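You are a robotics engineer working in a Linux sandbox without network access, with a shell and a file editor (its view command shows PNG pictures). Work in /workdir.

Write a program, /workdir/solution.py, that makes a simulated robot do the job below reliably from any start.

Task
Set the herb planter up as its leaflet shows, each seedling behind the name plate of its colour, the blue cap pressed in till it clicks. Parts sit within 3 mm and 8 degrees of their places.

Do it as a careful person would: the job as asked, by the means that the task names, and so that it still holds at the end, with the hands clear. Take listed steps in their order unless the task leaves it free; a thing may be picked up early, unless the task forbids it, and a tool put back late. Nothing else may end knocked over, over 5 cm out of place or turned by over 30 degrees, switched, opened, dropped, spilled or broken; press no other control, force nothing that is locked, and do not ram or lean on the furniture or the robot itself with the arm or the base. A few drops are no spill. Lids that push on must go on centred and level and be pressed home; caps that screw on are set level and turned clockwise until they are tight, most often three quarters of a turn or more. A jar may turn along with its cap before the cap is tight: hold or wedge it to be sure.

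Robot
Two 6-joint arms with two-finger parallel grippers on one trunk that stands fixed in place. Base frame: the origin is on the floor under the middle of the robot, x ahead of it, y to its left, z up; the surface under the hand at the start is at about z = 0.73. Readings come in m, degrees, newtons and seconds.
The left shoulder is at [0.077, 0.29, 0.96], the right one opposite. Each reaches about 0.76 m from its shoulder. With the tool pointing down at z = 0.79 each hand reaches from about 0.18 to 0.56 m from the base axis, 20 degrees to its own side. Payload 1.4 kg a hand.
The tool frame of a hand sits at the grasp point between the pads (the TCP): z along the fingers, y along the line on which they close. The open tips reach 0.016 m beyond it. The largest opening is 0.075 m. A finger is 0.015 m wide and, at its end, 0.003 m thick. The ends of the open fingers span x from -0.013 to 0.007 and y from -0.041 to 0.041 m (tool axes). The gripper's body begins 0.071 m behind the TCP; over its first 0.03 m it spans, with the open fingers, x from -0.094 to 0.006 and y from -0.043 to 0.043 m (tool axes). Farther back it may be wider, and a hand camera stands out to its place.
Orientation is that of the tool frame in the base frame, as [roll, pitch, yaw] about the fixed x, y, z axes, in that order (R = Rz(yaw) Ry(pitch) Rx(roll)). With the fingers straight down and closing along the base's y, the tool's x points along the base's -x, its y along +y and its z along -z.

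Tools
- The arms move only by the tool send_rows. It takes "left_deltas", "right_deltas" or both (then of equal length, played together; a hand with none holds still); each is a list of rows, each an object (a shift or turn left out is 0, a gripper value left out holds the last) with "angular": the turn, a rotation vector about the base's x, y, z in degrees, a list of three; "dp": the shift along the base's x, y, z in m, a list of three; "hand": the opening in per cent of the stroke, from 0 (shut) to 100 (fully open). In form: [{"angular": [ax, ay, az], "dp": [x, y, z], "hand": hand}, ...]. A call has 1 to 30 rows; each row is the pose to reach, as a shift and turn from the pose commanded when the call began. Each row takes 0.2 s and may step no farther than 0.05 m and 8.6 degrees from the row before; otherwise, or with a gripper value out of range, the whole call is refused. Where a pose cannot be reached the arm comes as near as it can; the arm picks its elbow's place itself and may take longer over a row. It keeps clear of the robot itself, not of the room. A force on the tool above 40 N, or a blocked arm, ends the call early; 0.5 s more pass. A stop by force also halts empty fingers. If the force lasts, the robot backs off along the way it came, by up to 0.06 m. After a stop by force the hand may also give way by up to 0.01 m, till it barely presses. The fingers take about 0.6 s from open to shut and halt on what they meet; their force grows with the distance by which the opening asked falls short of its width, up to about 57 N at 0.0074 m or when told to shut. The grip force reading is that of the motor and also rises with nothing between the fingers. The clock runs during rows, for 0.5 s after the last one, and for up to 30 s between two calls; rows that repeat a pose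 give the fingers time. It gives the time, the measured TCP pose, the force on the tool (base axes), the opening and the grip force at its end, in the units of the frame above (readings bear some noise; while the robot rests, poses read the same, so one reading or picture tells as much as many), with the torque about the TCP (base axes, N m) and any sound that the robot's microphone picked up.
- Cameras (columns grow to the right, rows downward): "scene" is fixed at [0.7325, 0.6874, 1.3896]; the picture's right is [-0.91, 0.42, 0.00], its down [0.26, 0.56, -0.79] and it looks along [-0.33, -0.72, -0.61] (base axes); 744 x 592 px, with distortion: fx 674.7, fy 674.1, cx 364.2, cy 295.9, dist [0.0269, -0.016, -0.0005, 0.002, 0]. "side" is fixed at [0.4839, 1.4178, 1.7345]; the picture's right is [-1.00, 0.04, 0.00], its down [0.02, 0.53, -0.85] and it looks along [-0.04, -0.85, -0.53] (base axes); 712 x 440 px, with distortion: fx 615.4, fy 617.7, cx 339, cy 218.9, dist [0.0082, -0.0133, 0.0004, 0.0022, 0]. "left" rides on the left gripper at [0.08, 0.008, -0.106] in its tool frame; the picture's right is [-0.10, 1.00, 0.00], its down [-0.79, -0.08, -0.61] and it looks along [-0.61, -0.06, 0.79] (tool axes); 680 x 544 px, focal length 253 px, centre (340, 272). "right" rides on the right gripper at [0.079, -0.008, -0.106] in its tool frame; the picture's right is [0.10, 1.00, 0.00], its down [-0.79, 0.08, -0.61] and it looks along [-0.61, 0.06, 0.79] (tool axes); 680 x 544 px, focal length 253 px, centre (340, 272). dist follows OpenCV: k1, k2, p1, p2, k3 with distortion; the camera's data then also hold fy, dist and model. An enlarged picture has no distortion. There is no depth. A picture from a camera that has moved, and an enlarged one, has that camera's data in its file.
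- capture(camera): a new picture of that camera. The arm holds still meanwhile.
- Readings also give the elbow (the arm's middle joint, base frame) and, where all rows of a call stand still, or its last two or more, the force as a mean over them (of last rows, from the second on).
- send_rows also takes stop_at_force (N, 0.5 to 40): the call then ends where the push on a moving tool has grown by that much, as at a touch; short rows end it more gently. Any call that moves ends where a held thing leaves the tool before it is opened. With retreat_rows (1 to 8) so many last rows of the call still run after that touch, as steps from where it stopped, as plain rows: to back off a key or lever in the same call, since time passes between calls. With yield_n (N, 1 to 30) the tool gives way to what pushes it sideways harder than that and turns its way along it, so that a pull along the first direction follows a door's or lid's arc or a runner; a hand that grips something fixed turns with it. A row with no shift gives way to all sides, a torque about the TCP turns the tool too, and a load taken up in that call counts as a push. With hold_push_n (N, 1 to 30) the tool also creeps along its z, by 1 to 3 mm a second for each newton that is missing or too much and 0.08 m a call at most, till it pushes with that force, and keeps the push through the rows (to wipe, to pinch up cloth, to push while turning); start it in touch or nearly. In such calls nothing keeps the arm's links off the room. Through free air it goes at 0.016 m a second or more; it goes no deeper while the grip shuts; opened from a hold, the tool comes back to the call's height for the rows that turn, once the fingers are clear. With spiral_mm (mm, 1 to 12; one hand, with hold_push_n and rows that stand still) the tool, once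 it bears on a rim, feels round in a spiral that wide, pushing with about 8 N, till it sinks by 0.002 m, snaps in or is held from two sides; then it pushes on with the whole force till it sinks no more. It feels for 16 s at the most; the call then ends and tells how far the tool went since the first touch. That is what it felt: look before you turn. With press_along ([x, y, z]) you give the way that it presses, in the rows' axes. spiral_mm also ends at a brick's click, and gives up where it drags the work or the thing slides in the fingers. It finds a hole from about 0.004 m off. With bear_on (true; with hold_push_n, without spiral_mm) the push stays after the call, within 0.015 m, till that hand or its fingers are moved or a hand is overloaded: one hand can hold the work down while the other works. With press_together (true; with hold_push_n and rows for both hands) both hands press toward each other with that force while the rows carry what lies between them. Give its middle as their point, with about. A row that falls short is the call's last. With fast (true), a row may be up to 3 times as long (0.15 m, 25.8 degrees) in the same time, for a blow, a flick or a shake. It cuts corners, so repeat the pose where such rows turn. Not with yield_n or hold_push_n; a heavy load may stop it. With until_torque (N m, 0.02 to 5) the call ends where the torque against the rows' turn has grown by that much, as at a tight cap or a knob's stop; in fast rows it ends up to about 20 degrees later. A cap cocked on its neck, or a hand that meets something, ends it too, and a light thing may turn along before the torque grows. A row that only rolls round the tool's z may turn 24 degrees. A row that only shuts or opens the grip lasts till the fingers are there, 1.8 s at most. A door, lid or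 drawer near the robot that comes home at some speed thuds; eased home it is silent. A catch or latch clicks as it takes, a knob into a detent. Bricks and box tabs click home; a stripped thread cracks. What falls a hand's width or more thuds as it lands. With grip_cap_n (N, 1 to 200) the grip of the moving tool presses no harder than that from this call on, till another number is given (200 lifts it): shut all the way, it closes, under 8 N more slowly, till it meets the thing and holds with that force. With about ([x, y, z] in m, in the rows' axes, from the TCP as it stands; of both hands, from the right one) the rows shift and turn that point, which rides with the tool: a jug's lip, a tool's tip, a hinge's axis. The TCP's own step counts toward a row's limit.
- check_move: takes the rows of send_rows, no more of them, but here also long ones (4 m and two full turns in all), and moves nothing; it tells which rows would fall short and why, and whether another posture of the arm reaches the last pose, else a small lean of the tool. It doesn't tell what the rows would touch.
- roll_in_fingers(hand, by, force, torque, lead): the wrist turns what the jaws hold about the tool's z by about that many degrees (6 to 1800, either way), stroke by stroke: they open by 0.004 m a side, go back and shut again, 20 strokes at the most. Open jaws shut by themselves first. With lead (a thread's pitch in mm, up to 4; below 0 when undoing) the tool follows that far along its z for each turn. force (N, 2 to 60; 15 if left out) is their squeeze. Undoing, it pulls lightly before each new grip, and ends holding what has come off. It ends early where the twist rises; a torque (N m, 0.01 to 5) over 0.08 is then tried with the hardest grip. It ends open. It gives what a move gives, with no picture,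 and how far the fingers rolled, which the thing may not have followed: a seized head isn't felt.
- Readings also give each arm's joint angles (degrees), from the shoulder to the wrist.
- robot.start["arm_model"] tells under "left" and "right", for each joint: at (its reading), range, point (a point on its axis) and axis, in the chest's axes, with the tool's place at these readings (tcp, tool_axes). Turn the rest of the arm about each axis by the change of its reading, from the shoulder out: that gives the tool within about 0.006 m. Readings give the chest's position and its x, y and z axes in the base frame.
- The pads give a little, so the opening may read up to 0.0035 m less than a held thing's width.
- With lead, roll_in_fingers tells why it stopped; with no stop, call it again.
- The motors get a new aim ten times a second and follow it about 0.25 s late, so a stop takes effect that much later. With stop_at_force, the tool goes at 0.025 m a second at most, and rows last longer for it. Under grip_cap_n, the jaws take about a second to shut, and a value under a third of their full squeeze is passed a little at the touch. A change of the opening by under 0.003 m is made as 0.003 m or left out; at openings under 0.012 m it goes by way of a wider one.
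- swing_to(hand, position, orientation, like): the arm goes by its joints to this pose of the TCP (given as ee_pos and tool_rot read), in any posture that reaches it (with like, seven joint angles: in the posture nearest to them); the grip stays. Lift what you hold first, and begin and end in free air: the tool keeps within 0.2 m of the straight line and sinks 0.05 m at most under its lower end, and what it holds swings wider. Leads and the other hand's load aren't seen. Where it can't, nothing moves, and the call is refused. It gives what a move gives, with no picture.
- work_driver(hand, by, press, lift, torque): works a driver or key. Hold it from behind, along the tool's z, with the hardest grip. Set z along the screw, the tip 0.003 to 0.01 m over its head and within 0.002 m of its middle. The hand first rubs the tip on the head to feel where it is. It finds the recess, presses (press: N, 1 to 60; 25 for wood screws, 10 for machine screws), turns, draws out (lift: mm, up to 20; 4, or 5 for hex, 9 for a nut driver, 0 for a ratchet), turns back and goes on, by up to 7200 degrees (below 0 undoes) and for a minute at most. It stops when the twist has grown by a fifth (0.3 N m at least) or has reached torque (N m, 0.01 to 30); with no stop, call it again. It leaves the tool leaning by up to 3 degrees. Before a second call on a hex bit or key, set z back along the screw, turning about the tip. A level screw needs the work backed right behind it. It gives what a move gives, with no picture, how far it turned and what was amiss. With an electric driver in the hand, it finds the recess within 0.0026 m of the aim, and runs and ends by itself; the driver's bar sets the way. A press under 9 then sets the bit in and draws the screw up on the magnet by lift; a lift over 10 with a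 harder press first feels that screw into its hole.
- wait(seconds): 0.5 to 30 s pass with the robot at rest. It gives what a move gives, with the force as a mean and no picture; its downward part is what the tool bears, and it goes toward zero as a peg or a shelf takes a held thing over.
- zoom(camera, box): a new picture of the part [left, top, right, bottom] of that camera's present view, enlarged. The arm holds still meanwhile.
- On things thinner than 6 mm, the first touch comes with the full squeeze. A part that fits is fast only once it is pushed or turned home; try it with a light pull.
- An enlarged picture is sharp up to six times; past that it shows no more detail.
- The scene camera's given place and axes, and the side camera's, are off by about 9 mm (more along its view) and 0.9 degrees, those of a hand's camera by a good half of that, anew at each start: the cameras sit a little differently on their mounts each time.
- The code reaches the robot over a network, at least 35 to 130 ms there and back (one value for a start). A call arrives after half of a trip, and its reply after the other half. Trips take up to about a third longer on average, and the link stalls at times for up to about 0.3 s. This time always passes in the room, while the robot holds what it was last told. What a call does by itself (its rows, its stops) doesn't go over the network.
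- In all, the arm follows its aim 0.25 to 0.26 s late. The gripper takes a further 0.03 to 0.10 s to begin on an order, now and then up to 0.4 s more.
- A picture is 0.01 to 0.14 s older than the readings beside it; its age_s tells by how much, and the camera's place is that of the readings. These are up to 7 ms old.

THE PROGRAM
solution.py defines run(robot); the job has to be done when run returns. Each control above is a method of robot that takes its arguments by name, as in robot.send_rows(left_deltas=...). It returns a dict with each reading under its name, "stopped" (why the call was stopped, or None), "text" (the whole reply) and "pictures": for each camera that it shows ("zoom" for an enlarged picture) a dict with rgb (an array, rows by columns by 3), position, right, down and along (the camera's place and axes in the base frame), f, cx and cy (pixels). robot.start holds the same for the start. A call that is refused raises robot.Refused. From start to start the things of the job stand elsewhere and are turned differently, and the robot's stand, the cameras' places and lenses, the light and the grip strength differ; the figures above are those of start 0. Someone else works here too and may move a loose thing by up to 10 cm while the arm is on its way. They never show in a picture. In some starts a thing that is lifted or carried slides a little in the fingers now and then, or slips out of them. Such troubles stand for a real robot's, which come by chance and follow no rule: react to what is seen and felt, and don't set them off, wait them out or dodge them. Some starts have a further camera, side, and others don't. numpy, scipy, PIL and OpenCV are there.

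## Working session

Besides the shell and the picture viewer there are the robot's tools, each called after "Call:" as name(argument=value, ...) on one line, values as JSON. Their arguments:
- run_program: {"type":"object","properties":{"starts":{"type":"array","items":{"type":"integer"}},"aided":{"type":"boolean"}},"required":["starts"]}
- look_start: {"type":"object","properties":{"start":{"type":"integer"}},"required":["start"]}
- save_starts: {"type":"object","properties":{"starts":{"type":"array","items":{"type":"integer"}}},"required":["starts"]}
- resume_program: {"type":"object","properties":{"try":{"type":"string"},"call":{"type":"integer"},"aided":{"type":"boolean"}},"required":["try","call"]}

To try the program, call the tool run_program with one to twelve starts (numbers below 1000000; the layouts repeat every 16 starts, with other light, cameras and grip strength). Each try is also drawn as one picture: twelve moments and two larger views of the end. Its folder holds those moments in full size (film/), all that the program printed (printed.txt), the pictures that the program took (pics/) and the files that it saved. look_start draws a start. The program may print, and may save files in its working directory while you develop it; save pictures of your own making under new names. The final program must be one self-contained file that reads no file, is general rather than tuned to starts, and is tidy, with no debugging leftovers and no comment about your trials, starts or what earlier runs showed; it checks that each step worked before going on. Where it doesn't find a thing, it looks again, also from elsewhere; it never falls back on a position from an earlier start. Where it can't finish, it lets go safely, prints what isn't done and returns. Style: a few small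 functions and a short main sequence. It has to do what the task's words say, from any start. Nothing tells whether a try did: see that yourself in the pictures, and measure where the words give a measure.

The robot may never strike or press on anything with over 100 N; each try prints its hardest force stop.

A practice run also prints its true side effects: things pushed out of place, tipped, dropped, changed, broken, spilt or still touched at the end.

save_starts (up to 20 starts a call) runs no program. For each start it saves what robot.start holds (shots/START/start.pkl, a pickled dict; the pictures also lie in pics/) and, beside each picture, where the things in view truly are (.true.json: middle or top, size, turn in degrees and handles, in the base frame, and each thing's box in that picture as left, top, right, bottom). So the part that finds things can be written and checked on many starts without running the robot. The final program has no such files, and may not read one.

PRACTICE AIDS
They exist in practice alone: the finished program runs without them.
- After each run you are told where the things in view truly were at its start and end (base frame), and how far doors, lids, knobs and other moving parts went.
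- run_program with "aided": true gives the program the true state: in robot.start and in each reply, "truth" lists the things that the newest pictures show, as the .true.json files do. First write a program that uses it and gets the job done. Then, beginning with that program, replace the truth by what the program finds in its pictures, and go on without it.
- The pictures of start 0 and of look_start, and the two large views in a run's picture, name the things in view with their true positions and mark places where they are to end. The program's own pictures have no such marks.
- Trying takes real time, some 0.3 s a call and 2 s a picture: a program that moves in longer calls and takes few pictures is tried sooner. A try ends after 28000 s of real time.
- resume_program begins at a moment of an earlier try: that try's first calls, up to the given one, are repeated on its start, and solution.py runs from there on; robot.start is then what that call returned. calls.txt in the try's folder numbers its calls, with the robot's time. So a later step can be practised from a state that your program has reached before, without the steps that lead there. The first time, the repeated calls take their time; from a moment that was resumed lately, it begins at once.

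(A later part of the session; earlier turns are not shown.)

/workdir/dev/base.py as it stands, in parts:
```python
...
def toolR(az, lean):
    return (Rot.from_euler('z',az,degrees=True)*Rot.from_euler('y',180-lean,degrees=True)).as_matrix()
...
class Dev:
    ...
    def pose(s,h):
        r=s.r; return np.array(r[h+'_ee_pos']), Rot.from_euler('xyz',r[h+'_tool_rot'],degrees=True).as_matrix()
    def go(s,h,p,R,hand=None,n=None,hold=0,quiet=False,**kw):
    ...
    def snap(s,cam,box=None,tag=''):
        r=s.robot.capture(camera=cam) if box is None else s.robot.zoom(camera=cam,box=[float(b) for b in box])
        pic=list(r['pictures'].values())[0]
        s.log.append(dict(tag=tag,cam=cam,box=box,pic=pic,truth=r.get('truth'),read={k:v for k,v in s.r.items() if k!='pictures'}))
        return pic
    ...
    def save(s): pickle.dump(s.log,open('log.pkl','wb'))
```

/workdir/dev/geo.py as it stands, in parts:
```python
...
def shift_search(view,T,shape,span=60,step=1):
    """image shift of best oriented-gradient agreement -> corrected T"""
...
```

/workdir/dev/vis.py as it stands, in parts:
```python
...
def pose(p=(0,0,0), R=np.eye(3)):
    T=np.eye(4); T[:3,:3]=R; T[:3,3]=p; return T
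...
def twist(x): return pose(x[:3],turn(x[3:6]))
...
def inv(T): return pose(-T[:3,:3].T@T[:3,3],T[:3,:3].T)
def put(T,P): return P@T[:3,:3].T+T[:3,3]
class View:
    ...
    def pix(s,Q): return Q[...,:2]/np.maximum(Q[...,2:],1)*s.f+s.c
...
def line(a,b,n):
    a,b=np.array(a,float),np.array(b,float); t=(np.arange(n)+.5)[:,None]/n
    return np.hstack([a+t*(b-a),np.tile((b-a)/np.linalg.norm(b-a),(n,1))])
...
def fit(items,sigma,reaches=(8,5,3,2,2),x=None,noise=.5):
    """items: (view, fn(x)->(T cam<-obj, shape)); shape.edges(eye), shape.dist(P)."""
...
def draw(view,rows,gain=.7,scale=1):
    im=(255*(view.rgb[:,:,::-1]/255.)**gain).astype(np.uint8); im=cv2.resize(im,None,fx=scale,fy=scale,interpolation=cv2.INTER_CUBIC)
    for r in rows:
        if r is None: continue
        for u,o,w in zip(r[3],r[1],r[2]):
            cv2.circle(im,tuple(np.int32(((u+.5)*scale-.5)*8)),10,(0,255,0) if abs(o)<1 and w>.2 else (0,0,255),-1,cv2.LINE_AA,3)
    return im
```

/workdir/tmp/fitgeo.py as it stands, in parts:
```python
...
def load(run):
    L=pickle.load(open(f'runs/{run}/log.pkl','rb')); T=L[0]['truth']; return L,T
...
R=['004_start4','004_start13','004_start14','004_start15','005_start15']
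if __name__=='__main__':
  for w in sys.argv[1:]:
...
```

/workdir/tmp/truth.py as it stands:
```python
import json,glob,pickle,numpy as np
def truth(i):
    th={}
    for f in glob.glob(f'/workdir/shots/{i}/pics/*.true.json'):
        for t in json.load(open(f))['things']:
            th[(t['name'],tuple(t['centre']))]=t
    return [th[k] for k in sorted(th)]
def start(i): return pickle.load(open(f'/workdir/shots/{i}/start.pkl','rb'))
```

Call:
run_program(starts=[15,13])

```text
start 15: the program ran to its end; ended at 29 s after 38 calls; force stops 0; side effects: none; picture: runs/006_start15/film.png
truly, at the start (base frame, m): planter lid middle [0.593, -0.086, 0.738], turned -144.0 degrees; growing cup middle [0.541, 0.181, 0.752], turned 42.0 degrees; basil seedling middle [0.32, -0.205, 0.772], turned -107.0 degrees; basil name plate middle [0.355, 0.014, 0.754], turned -126.0 degrees; growing cup middle [0.773, 0.079, 0.752], turned -21.0 degrees; chives seedling middle [0.388, -0.218, 0.772], turned 148.0 degrees; chives name plate middle [0.442, 0.136, 0.754], turned -126.0 degrees; growing cup middle [0.606, 0.213, 0.752], turned 44.0 degrees; thyme seedling middle [0.301, -0.119, 0.772], turned -156.0 degrees; thyme name plate middle [0.398, 0.075, 0.754], turned -126.0 degrees; dipstick middle [0.288, -0.032, 0.77], turned -137.0 degrees; filler cap middle [0.225, -0.115, 0.74], turned -26.0 degrees; dipstick block middle [0.288, -0.032, 0.744], turned -137.0 degrees; planter trough middle [0.464, -0.026, 0.761], turned -135.0 degrees; label rack middle [0.398, 0.075, 0.738], turned -126.0 degrees; wooden tray middle [0.17, -0.339, 0.747], turned -135.0 degrees
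truly, at the end (base frame, m): planter lid middle [0.593, -0.086, 0.738], turned -144.0 degrees; growing cup middle [0.541, 0.181, 0.752], turned 42.0 degrees; basil seedling middle [0.32, -0.205, 0.772], turned -107.0 degrees; basil name plate middle [0.355, 0.014, 0.754], turned -126.0 degrees; growing cup middle [0.773, 0.079, 0.752], turned -21.0 degrees; chives seedling middle [0.388, -0.218, 0.772], turned 148.0 degrees; chives name plate middle [0.442, 0.136, 0.754], turned -126.0 degrees; growing cup middle [0.606, 0.213, 0.752], turned 44.0 degrees; thyme seedling middle [0.301, -0.119, 0.772], turned -156.0 degrees; thyme name plate middle [0.398, 0.075, 0.754], turned -126.0 degrees; dipstick middle [0.288, -0.032, 0.77], turned -137.0 degrees; filler cap middle [0.225, -0.115, 0.74], turned -26.0 degrees; label rack middle [0.398, 0.075, 0.738], turned -126.0 degrees; planter trough middle [0.464, -0.026, 0.761], turned -135.0 degrees; dipstick block middle [0.288, -0.032, 0.744], turned -137.0 degrees; wooden tray middle [0.17, -0.339, 0.747], turned -135.0 degrees
left 100 0.0749 0.0
left 60 0.0449 0.0
left 30 0.0231 0.0
left 0 0.0 44.5
right 100 0.0749 0.0
right 60 0.0449 0.1
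right 30 0.0231 0.1
right 0 0.0 44.1

start 13: the program ran to its end; ended at 29 s after 38 calls; force stops 0; side effects: none; picture: runs/006_start13/film.png
truly, at the start (base frame, m): planter lid middle [0.585, -0.151, 0.738], turned 36.0 degrees; growing cup middle [0.599, 0.225, 0.752], turned -54.0 degrees; basil seedling middle [0.317, -0.216, 0.772], turned -138.0 degrees; basil name plate middle [0.366, 0.035, 0.754], turned -137.0 degrees; growing cup middle [0.695, 0.111, 0.752], turned -116.0 degrees; chives seedling middle [0.368, -0.192, 0.772], turned -148.0 degrees; chives name plate middle [0.475, 0.138, 0.754], turned -137.0 degrees; growing cup middle [0.747, 0.019, 0.752], turned 21.0 degrees; thyme seedling middle [0.319, -0.135, 0.772], turned -150.0 degrees; thyme name plate middle [0.421, 0.087, 0.754], turned -137.0 degrees; dipstick middle [0.272, -0.048, 0.77], turned -130.0 degrees; filler cap middle [0.246, -0.138, 0.74], turned -155.0 degrees; label rack middle [0.421, 0.087, 0.738], turned -137.0 degrees; dipstick block middle [0.272, -0.048, 0.744], turned -130.0 degrees; planter trough middle [0.464, -0.026, 0.761], turned -135.0 degrees; wooden tray middle [0.17, -0.339, 0.747], turned -135.0 degrees
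truly, at the end (base frame, m): planter lid middle [0.585, -0.151, 0.738], turned 36.0 degrees; growing cup middle [0.599, 0.225, 0.752], turned -54.0 degrees; basil seedling middle [0.317, -0.216, 0.772], turned -138.0 degrees; basil name plate middle [0.366, 0.035, 0.754], turned -137.0 degrees; growing cup middle [0.695, 0.111, 0.752], turned -116.0 degrees; chives seedling middle [0.368, -0.192, 0.772], turned -148.0 degrees; chives name plate middle [0.475, 0.138, 0.754], turned -137.0 degrees; growing cup middle [0.747, 0.019, 0.752], turned 21.0 degrees; thyme seedling middle [0.319, -0.135, 0.772], turned -150.0 degrees; thyme name plate middle [0.421, 0.087, 0.754], turned -137.0 degrees; dipstick middle [0.272, -0.048, 0.77], turned -130.0 degrees; filler cap middle [0.246, -0.138, 0.74], turned -155.0 degrees; label rack middle [0.421, 0.087, 0.738], turned -137.0 degrees; planter trough middle [0.464, -0.026, 0.761], turned -135.0 degrees; dipstick block middle [0.272, -0.048, 0.744], turned -130.0 degrees; wooden tray middle [0.17, -0.339, 0.747], turned -135.0 degrees
left 100 0.075 0.0
left 60 0.045 0.0
left 30 0.023 0.1
left 0 0.0 44.4
right 100 0.075 0.0
right 60 0.045 0.0
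right 30 0.023 0.1
right 0 0.0 44.6
```

```bash
cd /workdir; rm -f tmp/a.png; python3 - <<'E'
import pickle,cv2,numpy as np
L=pickle.load(open('runs/006_start13/log.pkl','rb'))
g=lambda l,s: cv2.resize((255*(l['pic']['rgb'][:,:,::-1]/255.)**.5).astype(np.uint8),s,interpolation=cv2.INTER_AREA)
A=[g(l,(500,400)) for l in L if l['tag']=='hand']
B=[l for l in L if l['tag']=='fz']
cv2.imwrite('tmp/a.png',np.vstack([np.hstack(A[:3]),np.hstack([A[3],g(B[0],(500,400)),g(B[2],(500,400))])])); print('ok')
E
```

```text
ok
```

View /workdir/tmp/a.png

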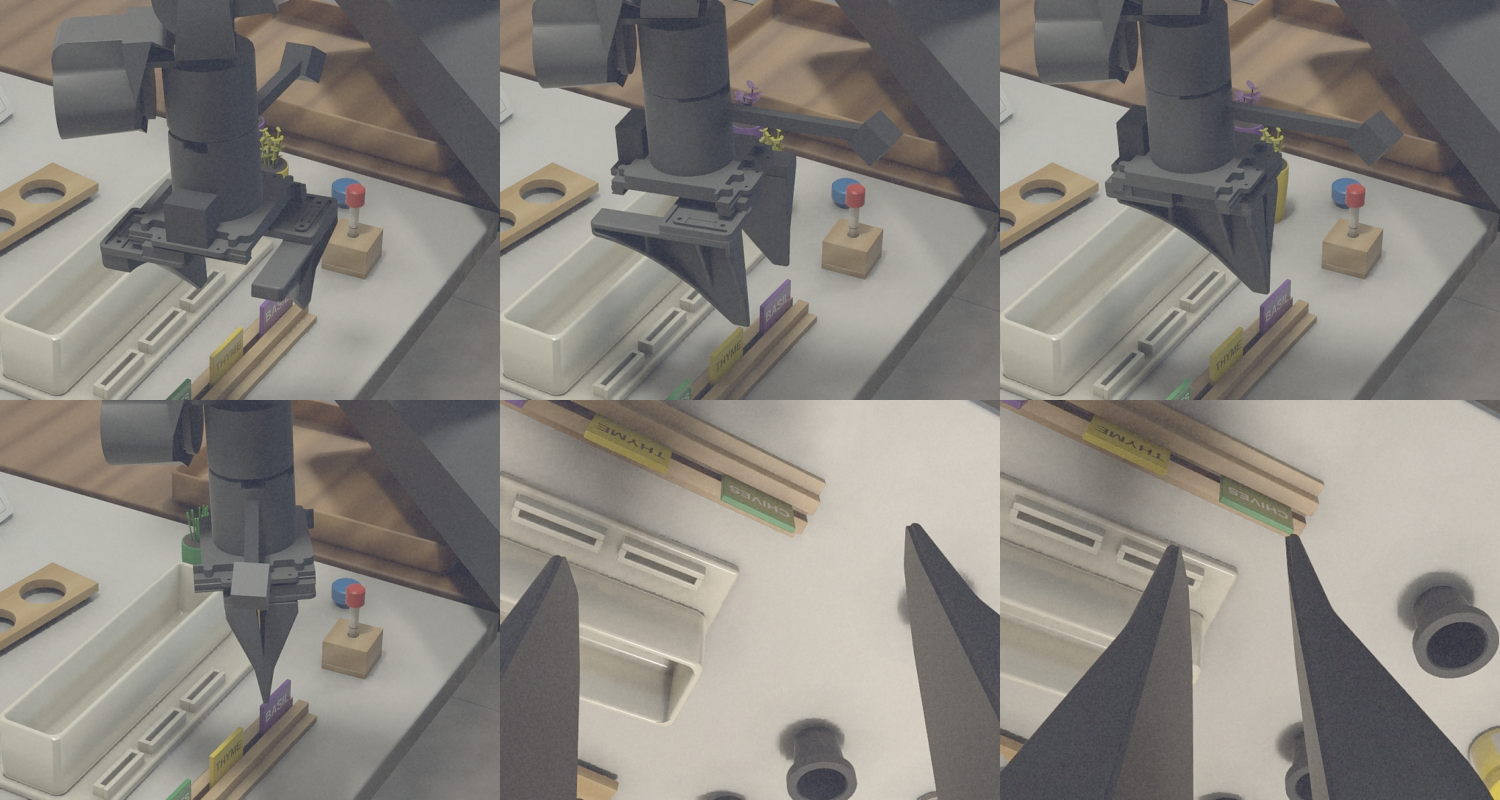

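```bash
cd /workdir; cat > tmp/fing.py <<'E'
import sys,pickle; sys.path[:0]=['dev','tmp']
from geo import *
from truth import start
def tool(r,h): return pose(np.array(r[h+'_ee_pos'])*1000,Rot.from_euler('xyz',r[h+'_tool_rot'],degrees=True).as_matrix())
if __name__=='__main__':
  acc={'left':[], 'right':[]}
  for i in range(16):
    d=start(i)
    for h in acc:
        v=View(d['pictures'][h]); M=inv(tool(d,h))@v.T
        if i<3: print(i,h,v.f,v.rgb.shape,np.round(M[:3,3],1),np.round(M[:3,2],3))
        acc[h].append((v,M))
  print([round(v.f) for v,M in acc['left']])
  # mean darkness mapped on tool planes
  out=[]
  for h in acc:
    for plane in('x','y'):
        S=0
        for v,M in acc[h]:
            a,z=np.meshgrid(np.arange(-100,100,.5),np.arange(25,-100,-.5))
            P=np.stack([5+0*a,a,z],-1) if plane=='x' else np.stack([a,(-37.5 if h=='left' else 37.5)+0*a,z],-1)
            uv=v.pix(put(inv(M),P)).astype(np.float32)
            g=cv2.remap(v.rgb,uv[...,0],uv[...,1],cv2.INTER_LINEAR).mean(2); S=S+g/16
        out.append(np.clip(S*2.2,0,255).astype(np.uint8))
  im=cv2.cvtColor(np.hstack([out[0],out[2]]),cv2.COLOR_GRAY2BGR); im=cv2.resize(im,None,fx=1.5,fy=1.5)
  for k in(0,600):
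    for a in range(-100,100,10):
        for z in range(20,-100,-10): cv2.circle(im,(k+int((a+100)*3),int((25-z)*3)),2 if a==0 or z==0 else 1,(0,0,255),-1)
  cv2.imwrite('tmp/a.png',im)
E
python3 tmp/fing.py
```

```text
0 left 253.2 (544, 680, 3) [  79.6    8.2 -106.3] [-0.609 -0.06   0.791]
0 right 253.2 (544, 680, 3) [  78.9   -7.7 -106. ] [-0.608  0.058  0.792]
1 left 253.2 (544, 680, 3) [  79.8    7.4 -106.1] [-0.609 -0.06   0.791]
1 right 253.2 (544, 680, 3) [  79.8   -7.1 -106.1] [-0.609  0.059  0.791]
2 left 253.2 (544, 680, 3) [  79.5    7.5 -106.4] [-0.609 -0.059  0.791]
2 right 253.2 (544, 680, 3) [  79.5   -7.  -106. ] [-0.608  0.061  0.791]
[253, 253, 253, 253, 253, 253, 253, 253, 253, 253, 253, 253, 253, 253, 253, 253]
```

View /workdir/tmp/a.png

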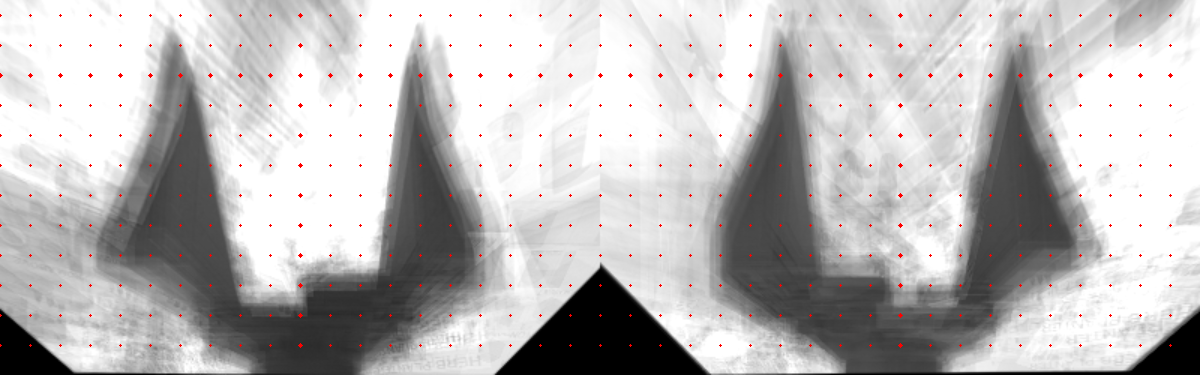

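```bash
cd /workdir; cat >> dev/geo.py <<'E'
class Fingers(Par):
    G=dict(zt=16,xa=5,xa1=5,t0=3,zk=-10,tk=6,t1=20,xb=-4,xb0=-10,xb1=-25,xb2=-50,gap=75)
    def dist(s,P):
        x,y,z=P[...,0],np.abs(P[...,1])-s.gap/2,P[...,2]
        return np.max([x-np.interp(z,[-55,s.zt],[s.xa1,s.xa]),np.interp(z,[-45,-20,0,s.zt],[s.xb2,s.xb1,s.xb0,s.xb])-x,-y,y-np.interp(z,[-55,s.zk,s.zt],[s.t1,s.tk,s.t0]),z-s.zt,-62-z],0)
    def edges(s,eye):
        E=[]; xa=lambda z: s.xa+(s.xa1-s.xa)*(s.zt-z)/(s.zt+55)
        for k in(-1,1):
            g=s.gap/2
            o=[(s.xa,k*(g+s.t0),s.zt),(xa(s.zk),k*(g+s.tk),s.zk),(s.xa1,k*(g+s.t1),-55)]
            b=[(s.xb,k*g,s.zt),(s.xb0,k*g,0),(s.xb1,k*g,-20),(s.xb2,k*g,-45)]
            E+=[line(o[0],o[1],12),line(o[1],o[2],14)[:11],line(o[0],(s.xa,k*g,s.zt),4)[1:3]]+[line(b[i],b[i+1],8) for i in range(3)]+[line((s.xa,k*g,s.zt),b[0],5)]
        return np.vstack(E)
E
cat > tmp/fing2.py <<'E'
from fing import *
cls=Fingers; keys=[k for k in cls.G if k not in('gap',)]; n=len(keys)
groups=[]
for i in range(16):
    d=start(i)
    for h in('left','right'):
        v=View(d['pictures'][h]); g=[(v,75)]; M=inv(tool(d,h))@v.T
        if i in(13,15):
            g+=[(View(l['pic']),l['read'][h+'_finger_gap']*1000) for l in pickle.load(open(f'runs/006_start{i}/log.pkl','rb')) if l['cam']==h and l['read'][h+'_finger_gap']>.01]
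        T,_=shift_search(v,inv(M),cls(),14)
        x,_,rows=fit([(v,lambda x:(twist(x)@T,cls()))],[3,3,3,.3,.3,.3],(5,4,3))
        groups.append((g,inv(M),twist(x)@T))
items=[];sig=[3.]*n; x0=[0]*n
for i,(g,T0,T) in enumerate(groups):
    D=T@inv(T0); x0+=list(D[:3,3])+list(Rot.from_matrix(D[:3,:3]).as_rotvec(degrees=True)); sig+=[3,3,3,.35,.35,.35]
    for v,gap in g:
        def f(x,T=T0,k=n+6*i,gap=gap): return twist(x[k:k+6])@T,cls(gap=gap,**{a:cls.G[a]+x[j] for j,a in enumerate(keys)})
        f.uses=list(range(n))+list(range(n+6*i,n+6*i+6)); items.append((v,f))
x,C,rows=fit(items,sig,(8,6,5,4,3,3,2,2,2),x=np.array(x0,float))
print({a:round(float(cls.G[a]+x[j]),2) for j,a in enumerate(keys)})
X=x[n:].reshape(-1,6); print(X.mean(0).round(2),X.std(0).round(2),np.abs(X).max(0).round(1))
z=[draw(v,[r],.5) for (v,_),r in zip(items,rows) if v.f>400]
w=[draw(v,[r],.5,2)[420:964,340:1020] for (v,_),r in zip(items,rows) if v.f<400]
cv2.imwrite('tmp/a.png',np.hstack([z[2][100:],w[1][:444]]))
E
cd tmp; sed -i "s#sys.path\[:0\]=\['dev','tmp'\]#sys.path[:0]=['/workdir/dev','/workdir/tmp']#" fing.py; cd ..; time python3 tmp/fing2.py
```

```text
{'zt': 13.07, 'xa': 6.54, 'xa1': 6.62, 't0': 2.66, 'zk': -13.98, 'tk': 7.55, 't1': 24.82, 'xb': -4.16, 'xb0': -15.93, 'xb1': -28.75, 'xb2': -46.4}
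[-0.71  0.22 -0.06  0.    0.1   0.03] [3.07 3.24 5.64 0.3  0.24 0.28] [ 6.   8.  13.8  0.7  0.6  0.7]
real	0m9.153s
user	0m9.627s
sys	0m0.952s
```

View /workdir/tmp/a.png

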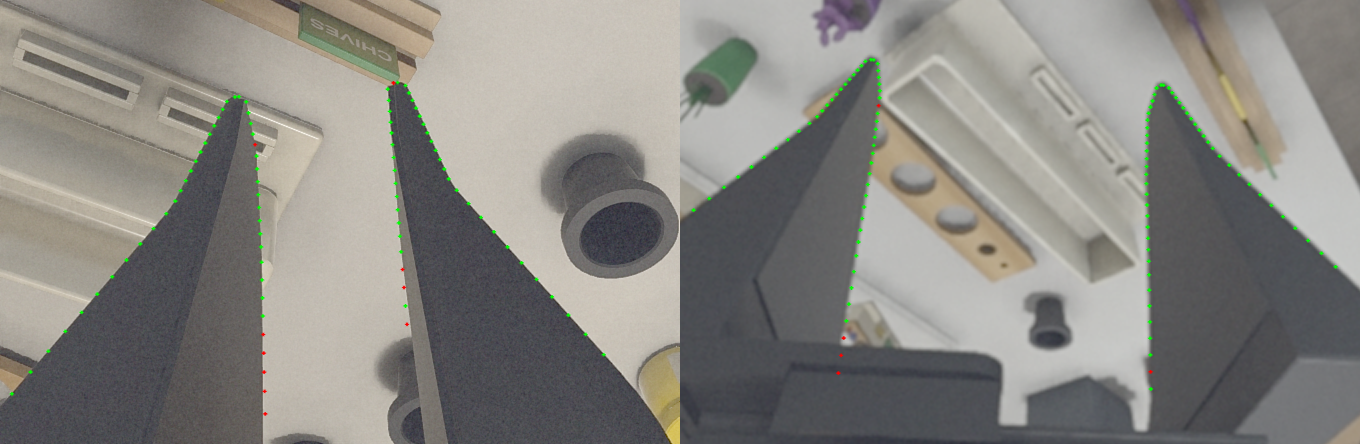

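```bash
cd /workdir; sed -i 's/G=dict(zt=16,xa=5,xa1=5,t0=3,zk=-10,tk=6,t1=20,xb=-4,xb0=-10,xb1=-25,xb2=-50,gap=75)/G=dict(zt=13.1,xa=6.5,xa1=6.6,t0=2.7,zk=-14,tk=7.55,t1=24.8,xb=-4.2,xb0=-15.9,xb1=-28.8,xb2=-46.4,gap=75)/' dev/geo.py
cat > dev/exp.py <<'E'
from base import *
def cyl(h,az,r,z): return np.array([.06+r*np.cos(np.radians(az)),(.3 if h=='left' else -.3)+r*np.sin(np.radians(az)),z])
def run(robot):
    d=Dev(robot); rng=np.random.default_rng(1)
    def park(h,s):
        for az in(-15*s,20*s): d.go(h,cyl(h,az,.3,1.03),toolR(az,0),quiet=True)
    park('right',-1); park('left',1)
    d.snap('scene',tag='all')
    for h,s in(('left',1),('right',-1)):
        d.go(h,cyl(h,-20*s,.36,.95),toolR(-20*s,0),quiet=True)
        d.snap(h,[240,190,440,350],tag='fz'); d.go(h,*d.pose(h),hand=35,hold=3,quiet=True); d.snap(h,[240,190,440,350],tag='fz')
        for k in range(16):
            r=rng.uniform(.33,.6); az=-s*rng.uniform(15,48); lean=max(0,(r-.42)*220)+rng.uniform(0,10)
            roll=rng.uniform(-1,1)*(90 if r<.45 else 25)
            res=d.go(h,cyl(h,az,r,rng.uniform(.87,.93)),toolR(az+roll,lean),quiet=True)
            if res['stopped']: print(res['stopped'])
            d.snap(h,tag='wide')
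        az=-35*s; p=cyl(h,az,.45,.86); R=toolR(az,20)
        d.go(h,p+[0,0,.05],R,quiet=True)
        for k in range(12):
            e=np.zeros(6); e[k//2]=(-1)**k
            d.go(h,p+e[:3]*.015,Rot.from_rotvec(e[3:]*6,degrees=True).as_matrix()@R,quiet=True); d.go(h,p,R,quiet=True)
            d.snap(h,tag='back')
        d.go(h,p+[0,0,.08],R,quiet=True); park(h,s)
    d.save()
E
```

```text
(no output)
```

Call:
run_program(starts=[15,23], aided=true)

```text
start 15: the program ran to its end; ended at 141 s after 157 calls; force stops 0; side effects: none; picture: runs/007_start15/film.png
truly, at the start (base frame, m): planter lid middle [0.593, -0.086, 0.738], turned -144.0 degrees; growing cup middle [0.541, 0.181, 0.752], turned 42.0 degrees; basil seedling middle [0.32, -0.205, 0.772], turned -107.0 degrees; basil name plate middle [0.355, 0.014, 0.754], turned -126.0 degrees; growing cup middle [0.773, 0.079, 0.752], turned -21.0 degrees; chives seedling middle [0.388, -0.218, 0.772], turned 148.0 degrees; chives name plate middle [0.442, 0.136, 0.754], turned -126.0 degrees; growing cup middle [0.606, 0.213, 0.752], turned 44.0 degrees; thyme seedling middle [0.301, -0.119, 0.772], turned -156.0 degrees; thyme name plate middle [0.398, 0.075, 0.754], turned -126.0 degrees; dipstick middle [0.288, -0.032, 0.77], turned -137.0 degrees; filler cap middle [0.225, -0.115, 0.74], turned -26.0 degrees; dipstick block middle [0.288, -0.032, 0.744], turned -137.0 degrees; planter trough middle [0.464, -0.026, 0.761], turned -135.0 degrees; label rack middle [0.398, 0.075, 0.738], turned -126.0 degrees; wooden tray middle [0.17, -0.339, 0.747], turned -135.0 degrees
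truly, at the end (base frame, m): planter lid middle [0.593, -0.086, 0.738], turned -144.0 degrees; growing cup middle [0.541, 0.181, 0.752], turned 42.0 degrees; basil seedling middle [0.32, -0.205, 0.772], turned -107.0 degrees; basil name plate middle [0.355, 0.014, 0.754], turned -126.0 degrees; growing cup middle [0.773, 0.079, 0.752], turned -21.0 degrees; chives seedling middle [0.388, -0.218, 0.772], turned 148.0 degrees; chives name plate middle [0.442, 0.136, 0.754], turned -126.0 degrees; growing cup middle [0.606, 0.213, 0.752], turned 44.0 degrees; thyme seedling middle [0.301, -0.119, 0.772], turned -156.0 degrees; thyme name plate middle [0.398, 0.075, 0.754], turned -126.0 degrees; dipstick middle [0.288, -0.032, 0.77], turned -137.0 degrees; filler cap middle [0.225, -0.115, 0.74], turned -26.0 degrees; wooden tray middle [0.17, -0.339, 0.747], turned -135.0 degrees; label rack middle [0.398, 0.075, 0.738], turned -126.0 degrees; dipstick block middle [0.288, -0.032, 0.744], turned -137.0 degrees; planter trough middle [0.464, -0.026, 0.761], turned -135.0 degrees

start 23: the program ran to its end; ended at 137 s after 157 calls; force stops 0; side effects: none; picture: runs/007_start23/film.png
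truly, at the start (base frame, m): planter lid middle [0.647, -0.061, 0.738], turned 89.0 degrees; growing cup middle [0.475, 0.211, 0.752], turned 129.0 degrees; basil seedling middle [0.492, -0.219, 0.772], turned -115.0 degrees; basil name plate middle [0.336, -0.005, 0.754], turned -81.0 degrees; growing cup middle [0.569, 0.176, 0.752], turned 0.0 degrees; chives seedling middle [0.577, -0.16, 0.772], turned 90.0 degrees; chives name plate middle [0.312, 0.143, 0.754], turned -81.0 degrees; growing cup middle [0.494, 0.303, 0.752], turned 16.0 degrees; thyme seedling middle [0.402, -0.17, 0.772], turned -99.0 degrees; thyme name plate middle [0.324, 0.069, 0.754], turned -81.0 degrees; dipstick middle [0.299, -0.096, 0.77], turned -67.0 degrees; filler cap middle [0.382, -0.241, 0.74], turned -48.0 degrees; dipstick block middle [0.299, -0.096, 0.744], turned -67.0 degrees; label rack middle [0.324, 0.069, 0.738], turned -81.0 degrees; planter trough middle [0.446, 0.01, 0.761], turned -90.0 degrees; plum jar middle [0.37, 0.405, 0.753], turned -108.0 degrees
truly, at the end (base frame, m): planter lid middle [0.647, -0.061, 0.738], turned 89.0 degrees; growing cup middle [0.475, 0.211, 0.752], turned 129.0 degrees; basil seedling middle [0.492, -0.219, 0.772], turned -115.0 degrees; basil name plate middle [0.336, -0.005, 0.754], turned -81.0 degrees; growing cup middle [0.569, 0.176, 0.752], turned 0.0 degrees; chives seedling middle [0.577, -0.16, 0.772], turned 90.0 degrees; chives name plate middle [0.312, 0.143, 0.754], turned -81.0 degrees; growing cup middle [0.494, 0.303, 0.752], turned 16.0 degrees; thyme seedling middle [0.402, -0.17, 0.772], turned -99.0 degrees; thyme name plate middle [0.324, 0.069, 0.754], turned -81.0 degrees; dipstick middle [0.299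, -0.096, 0.77], turned -67.0 degrees; filler cap middle [0.382, -0.241, 0.74], turned -48.0 degrees; plum jar middle [0.37, 0.405, 0.753], turned -108.0 degrees; lemon jar middle [0.455, 0.405, 0.753], turned -90.0 degrees; cherry jar middle [0.37, 0.49, 0.753], turned -117.0 degrees; wooden tray middle [0.46, -0.42, 0.747], turned -90.0 degrees
```

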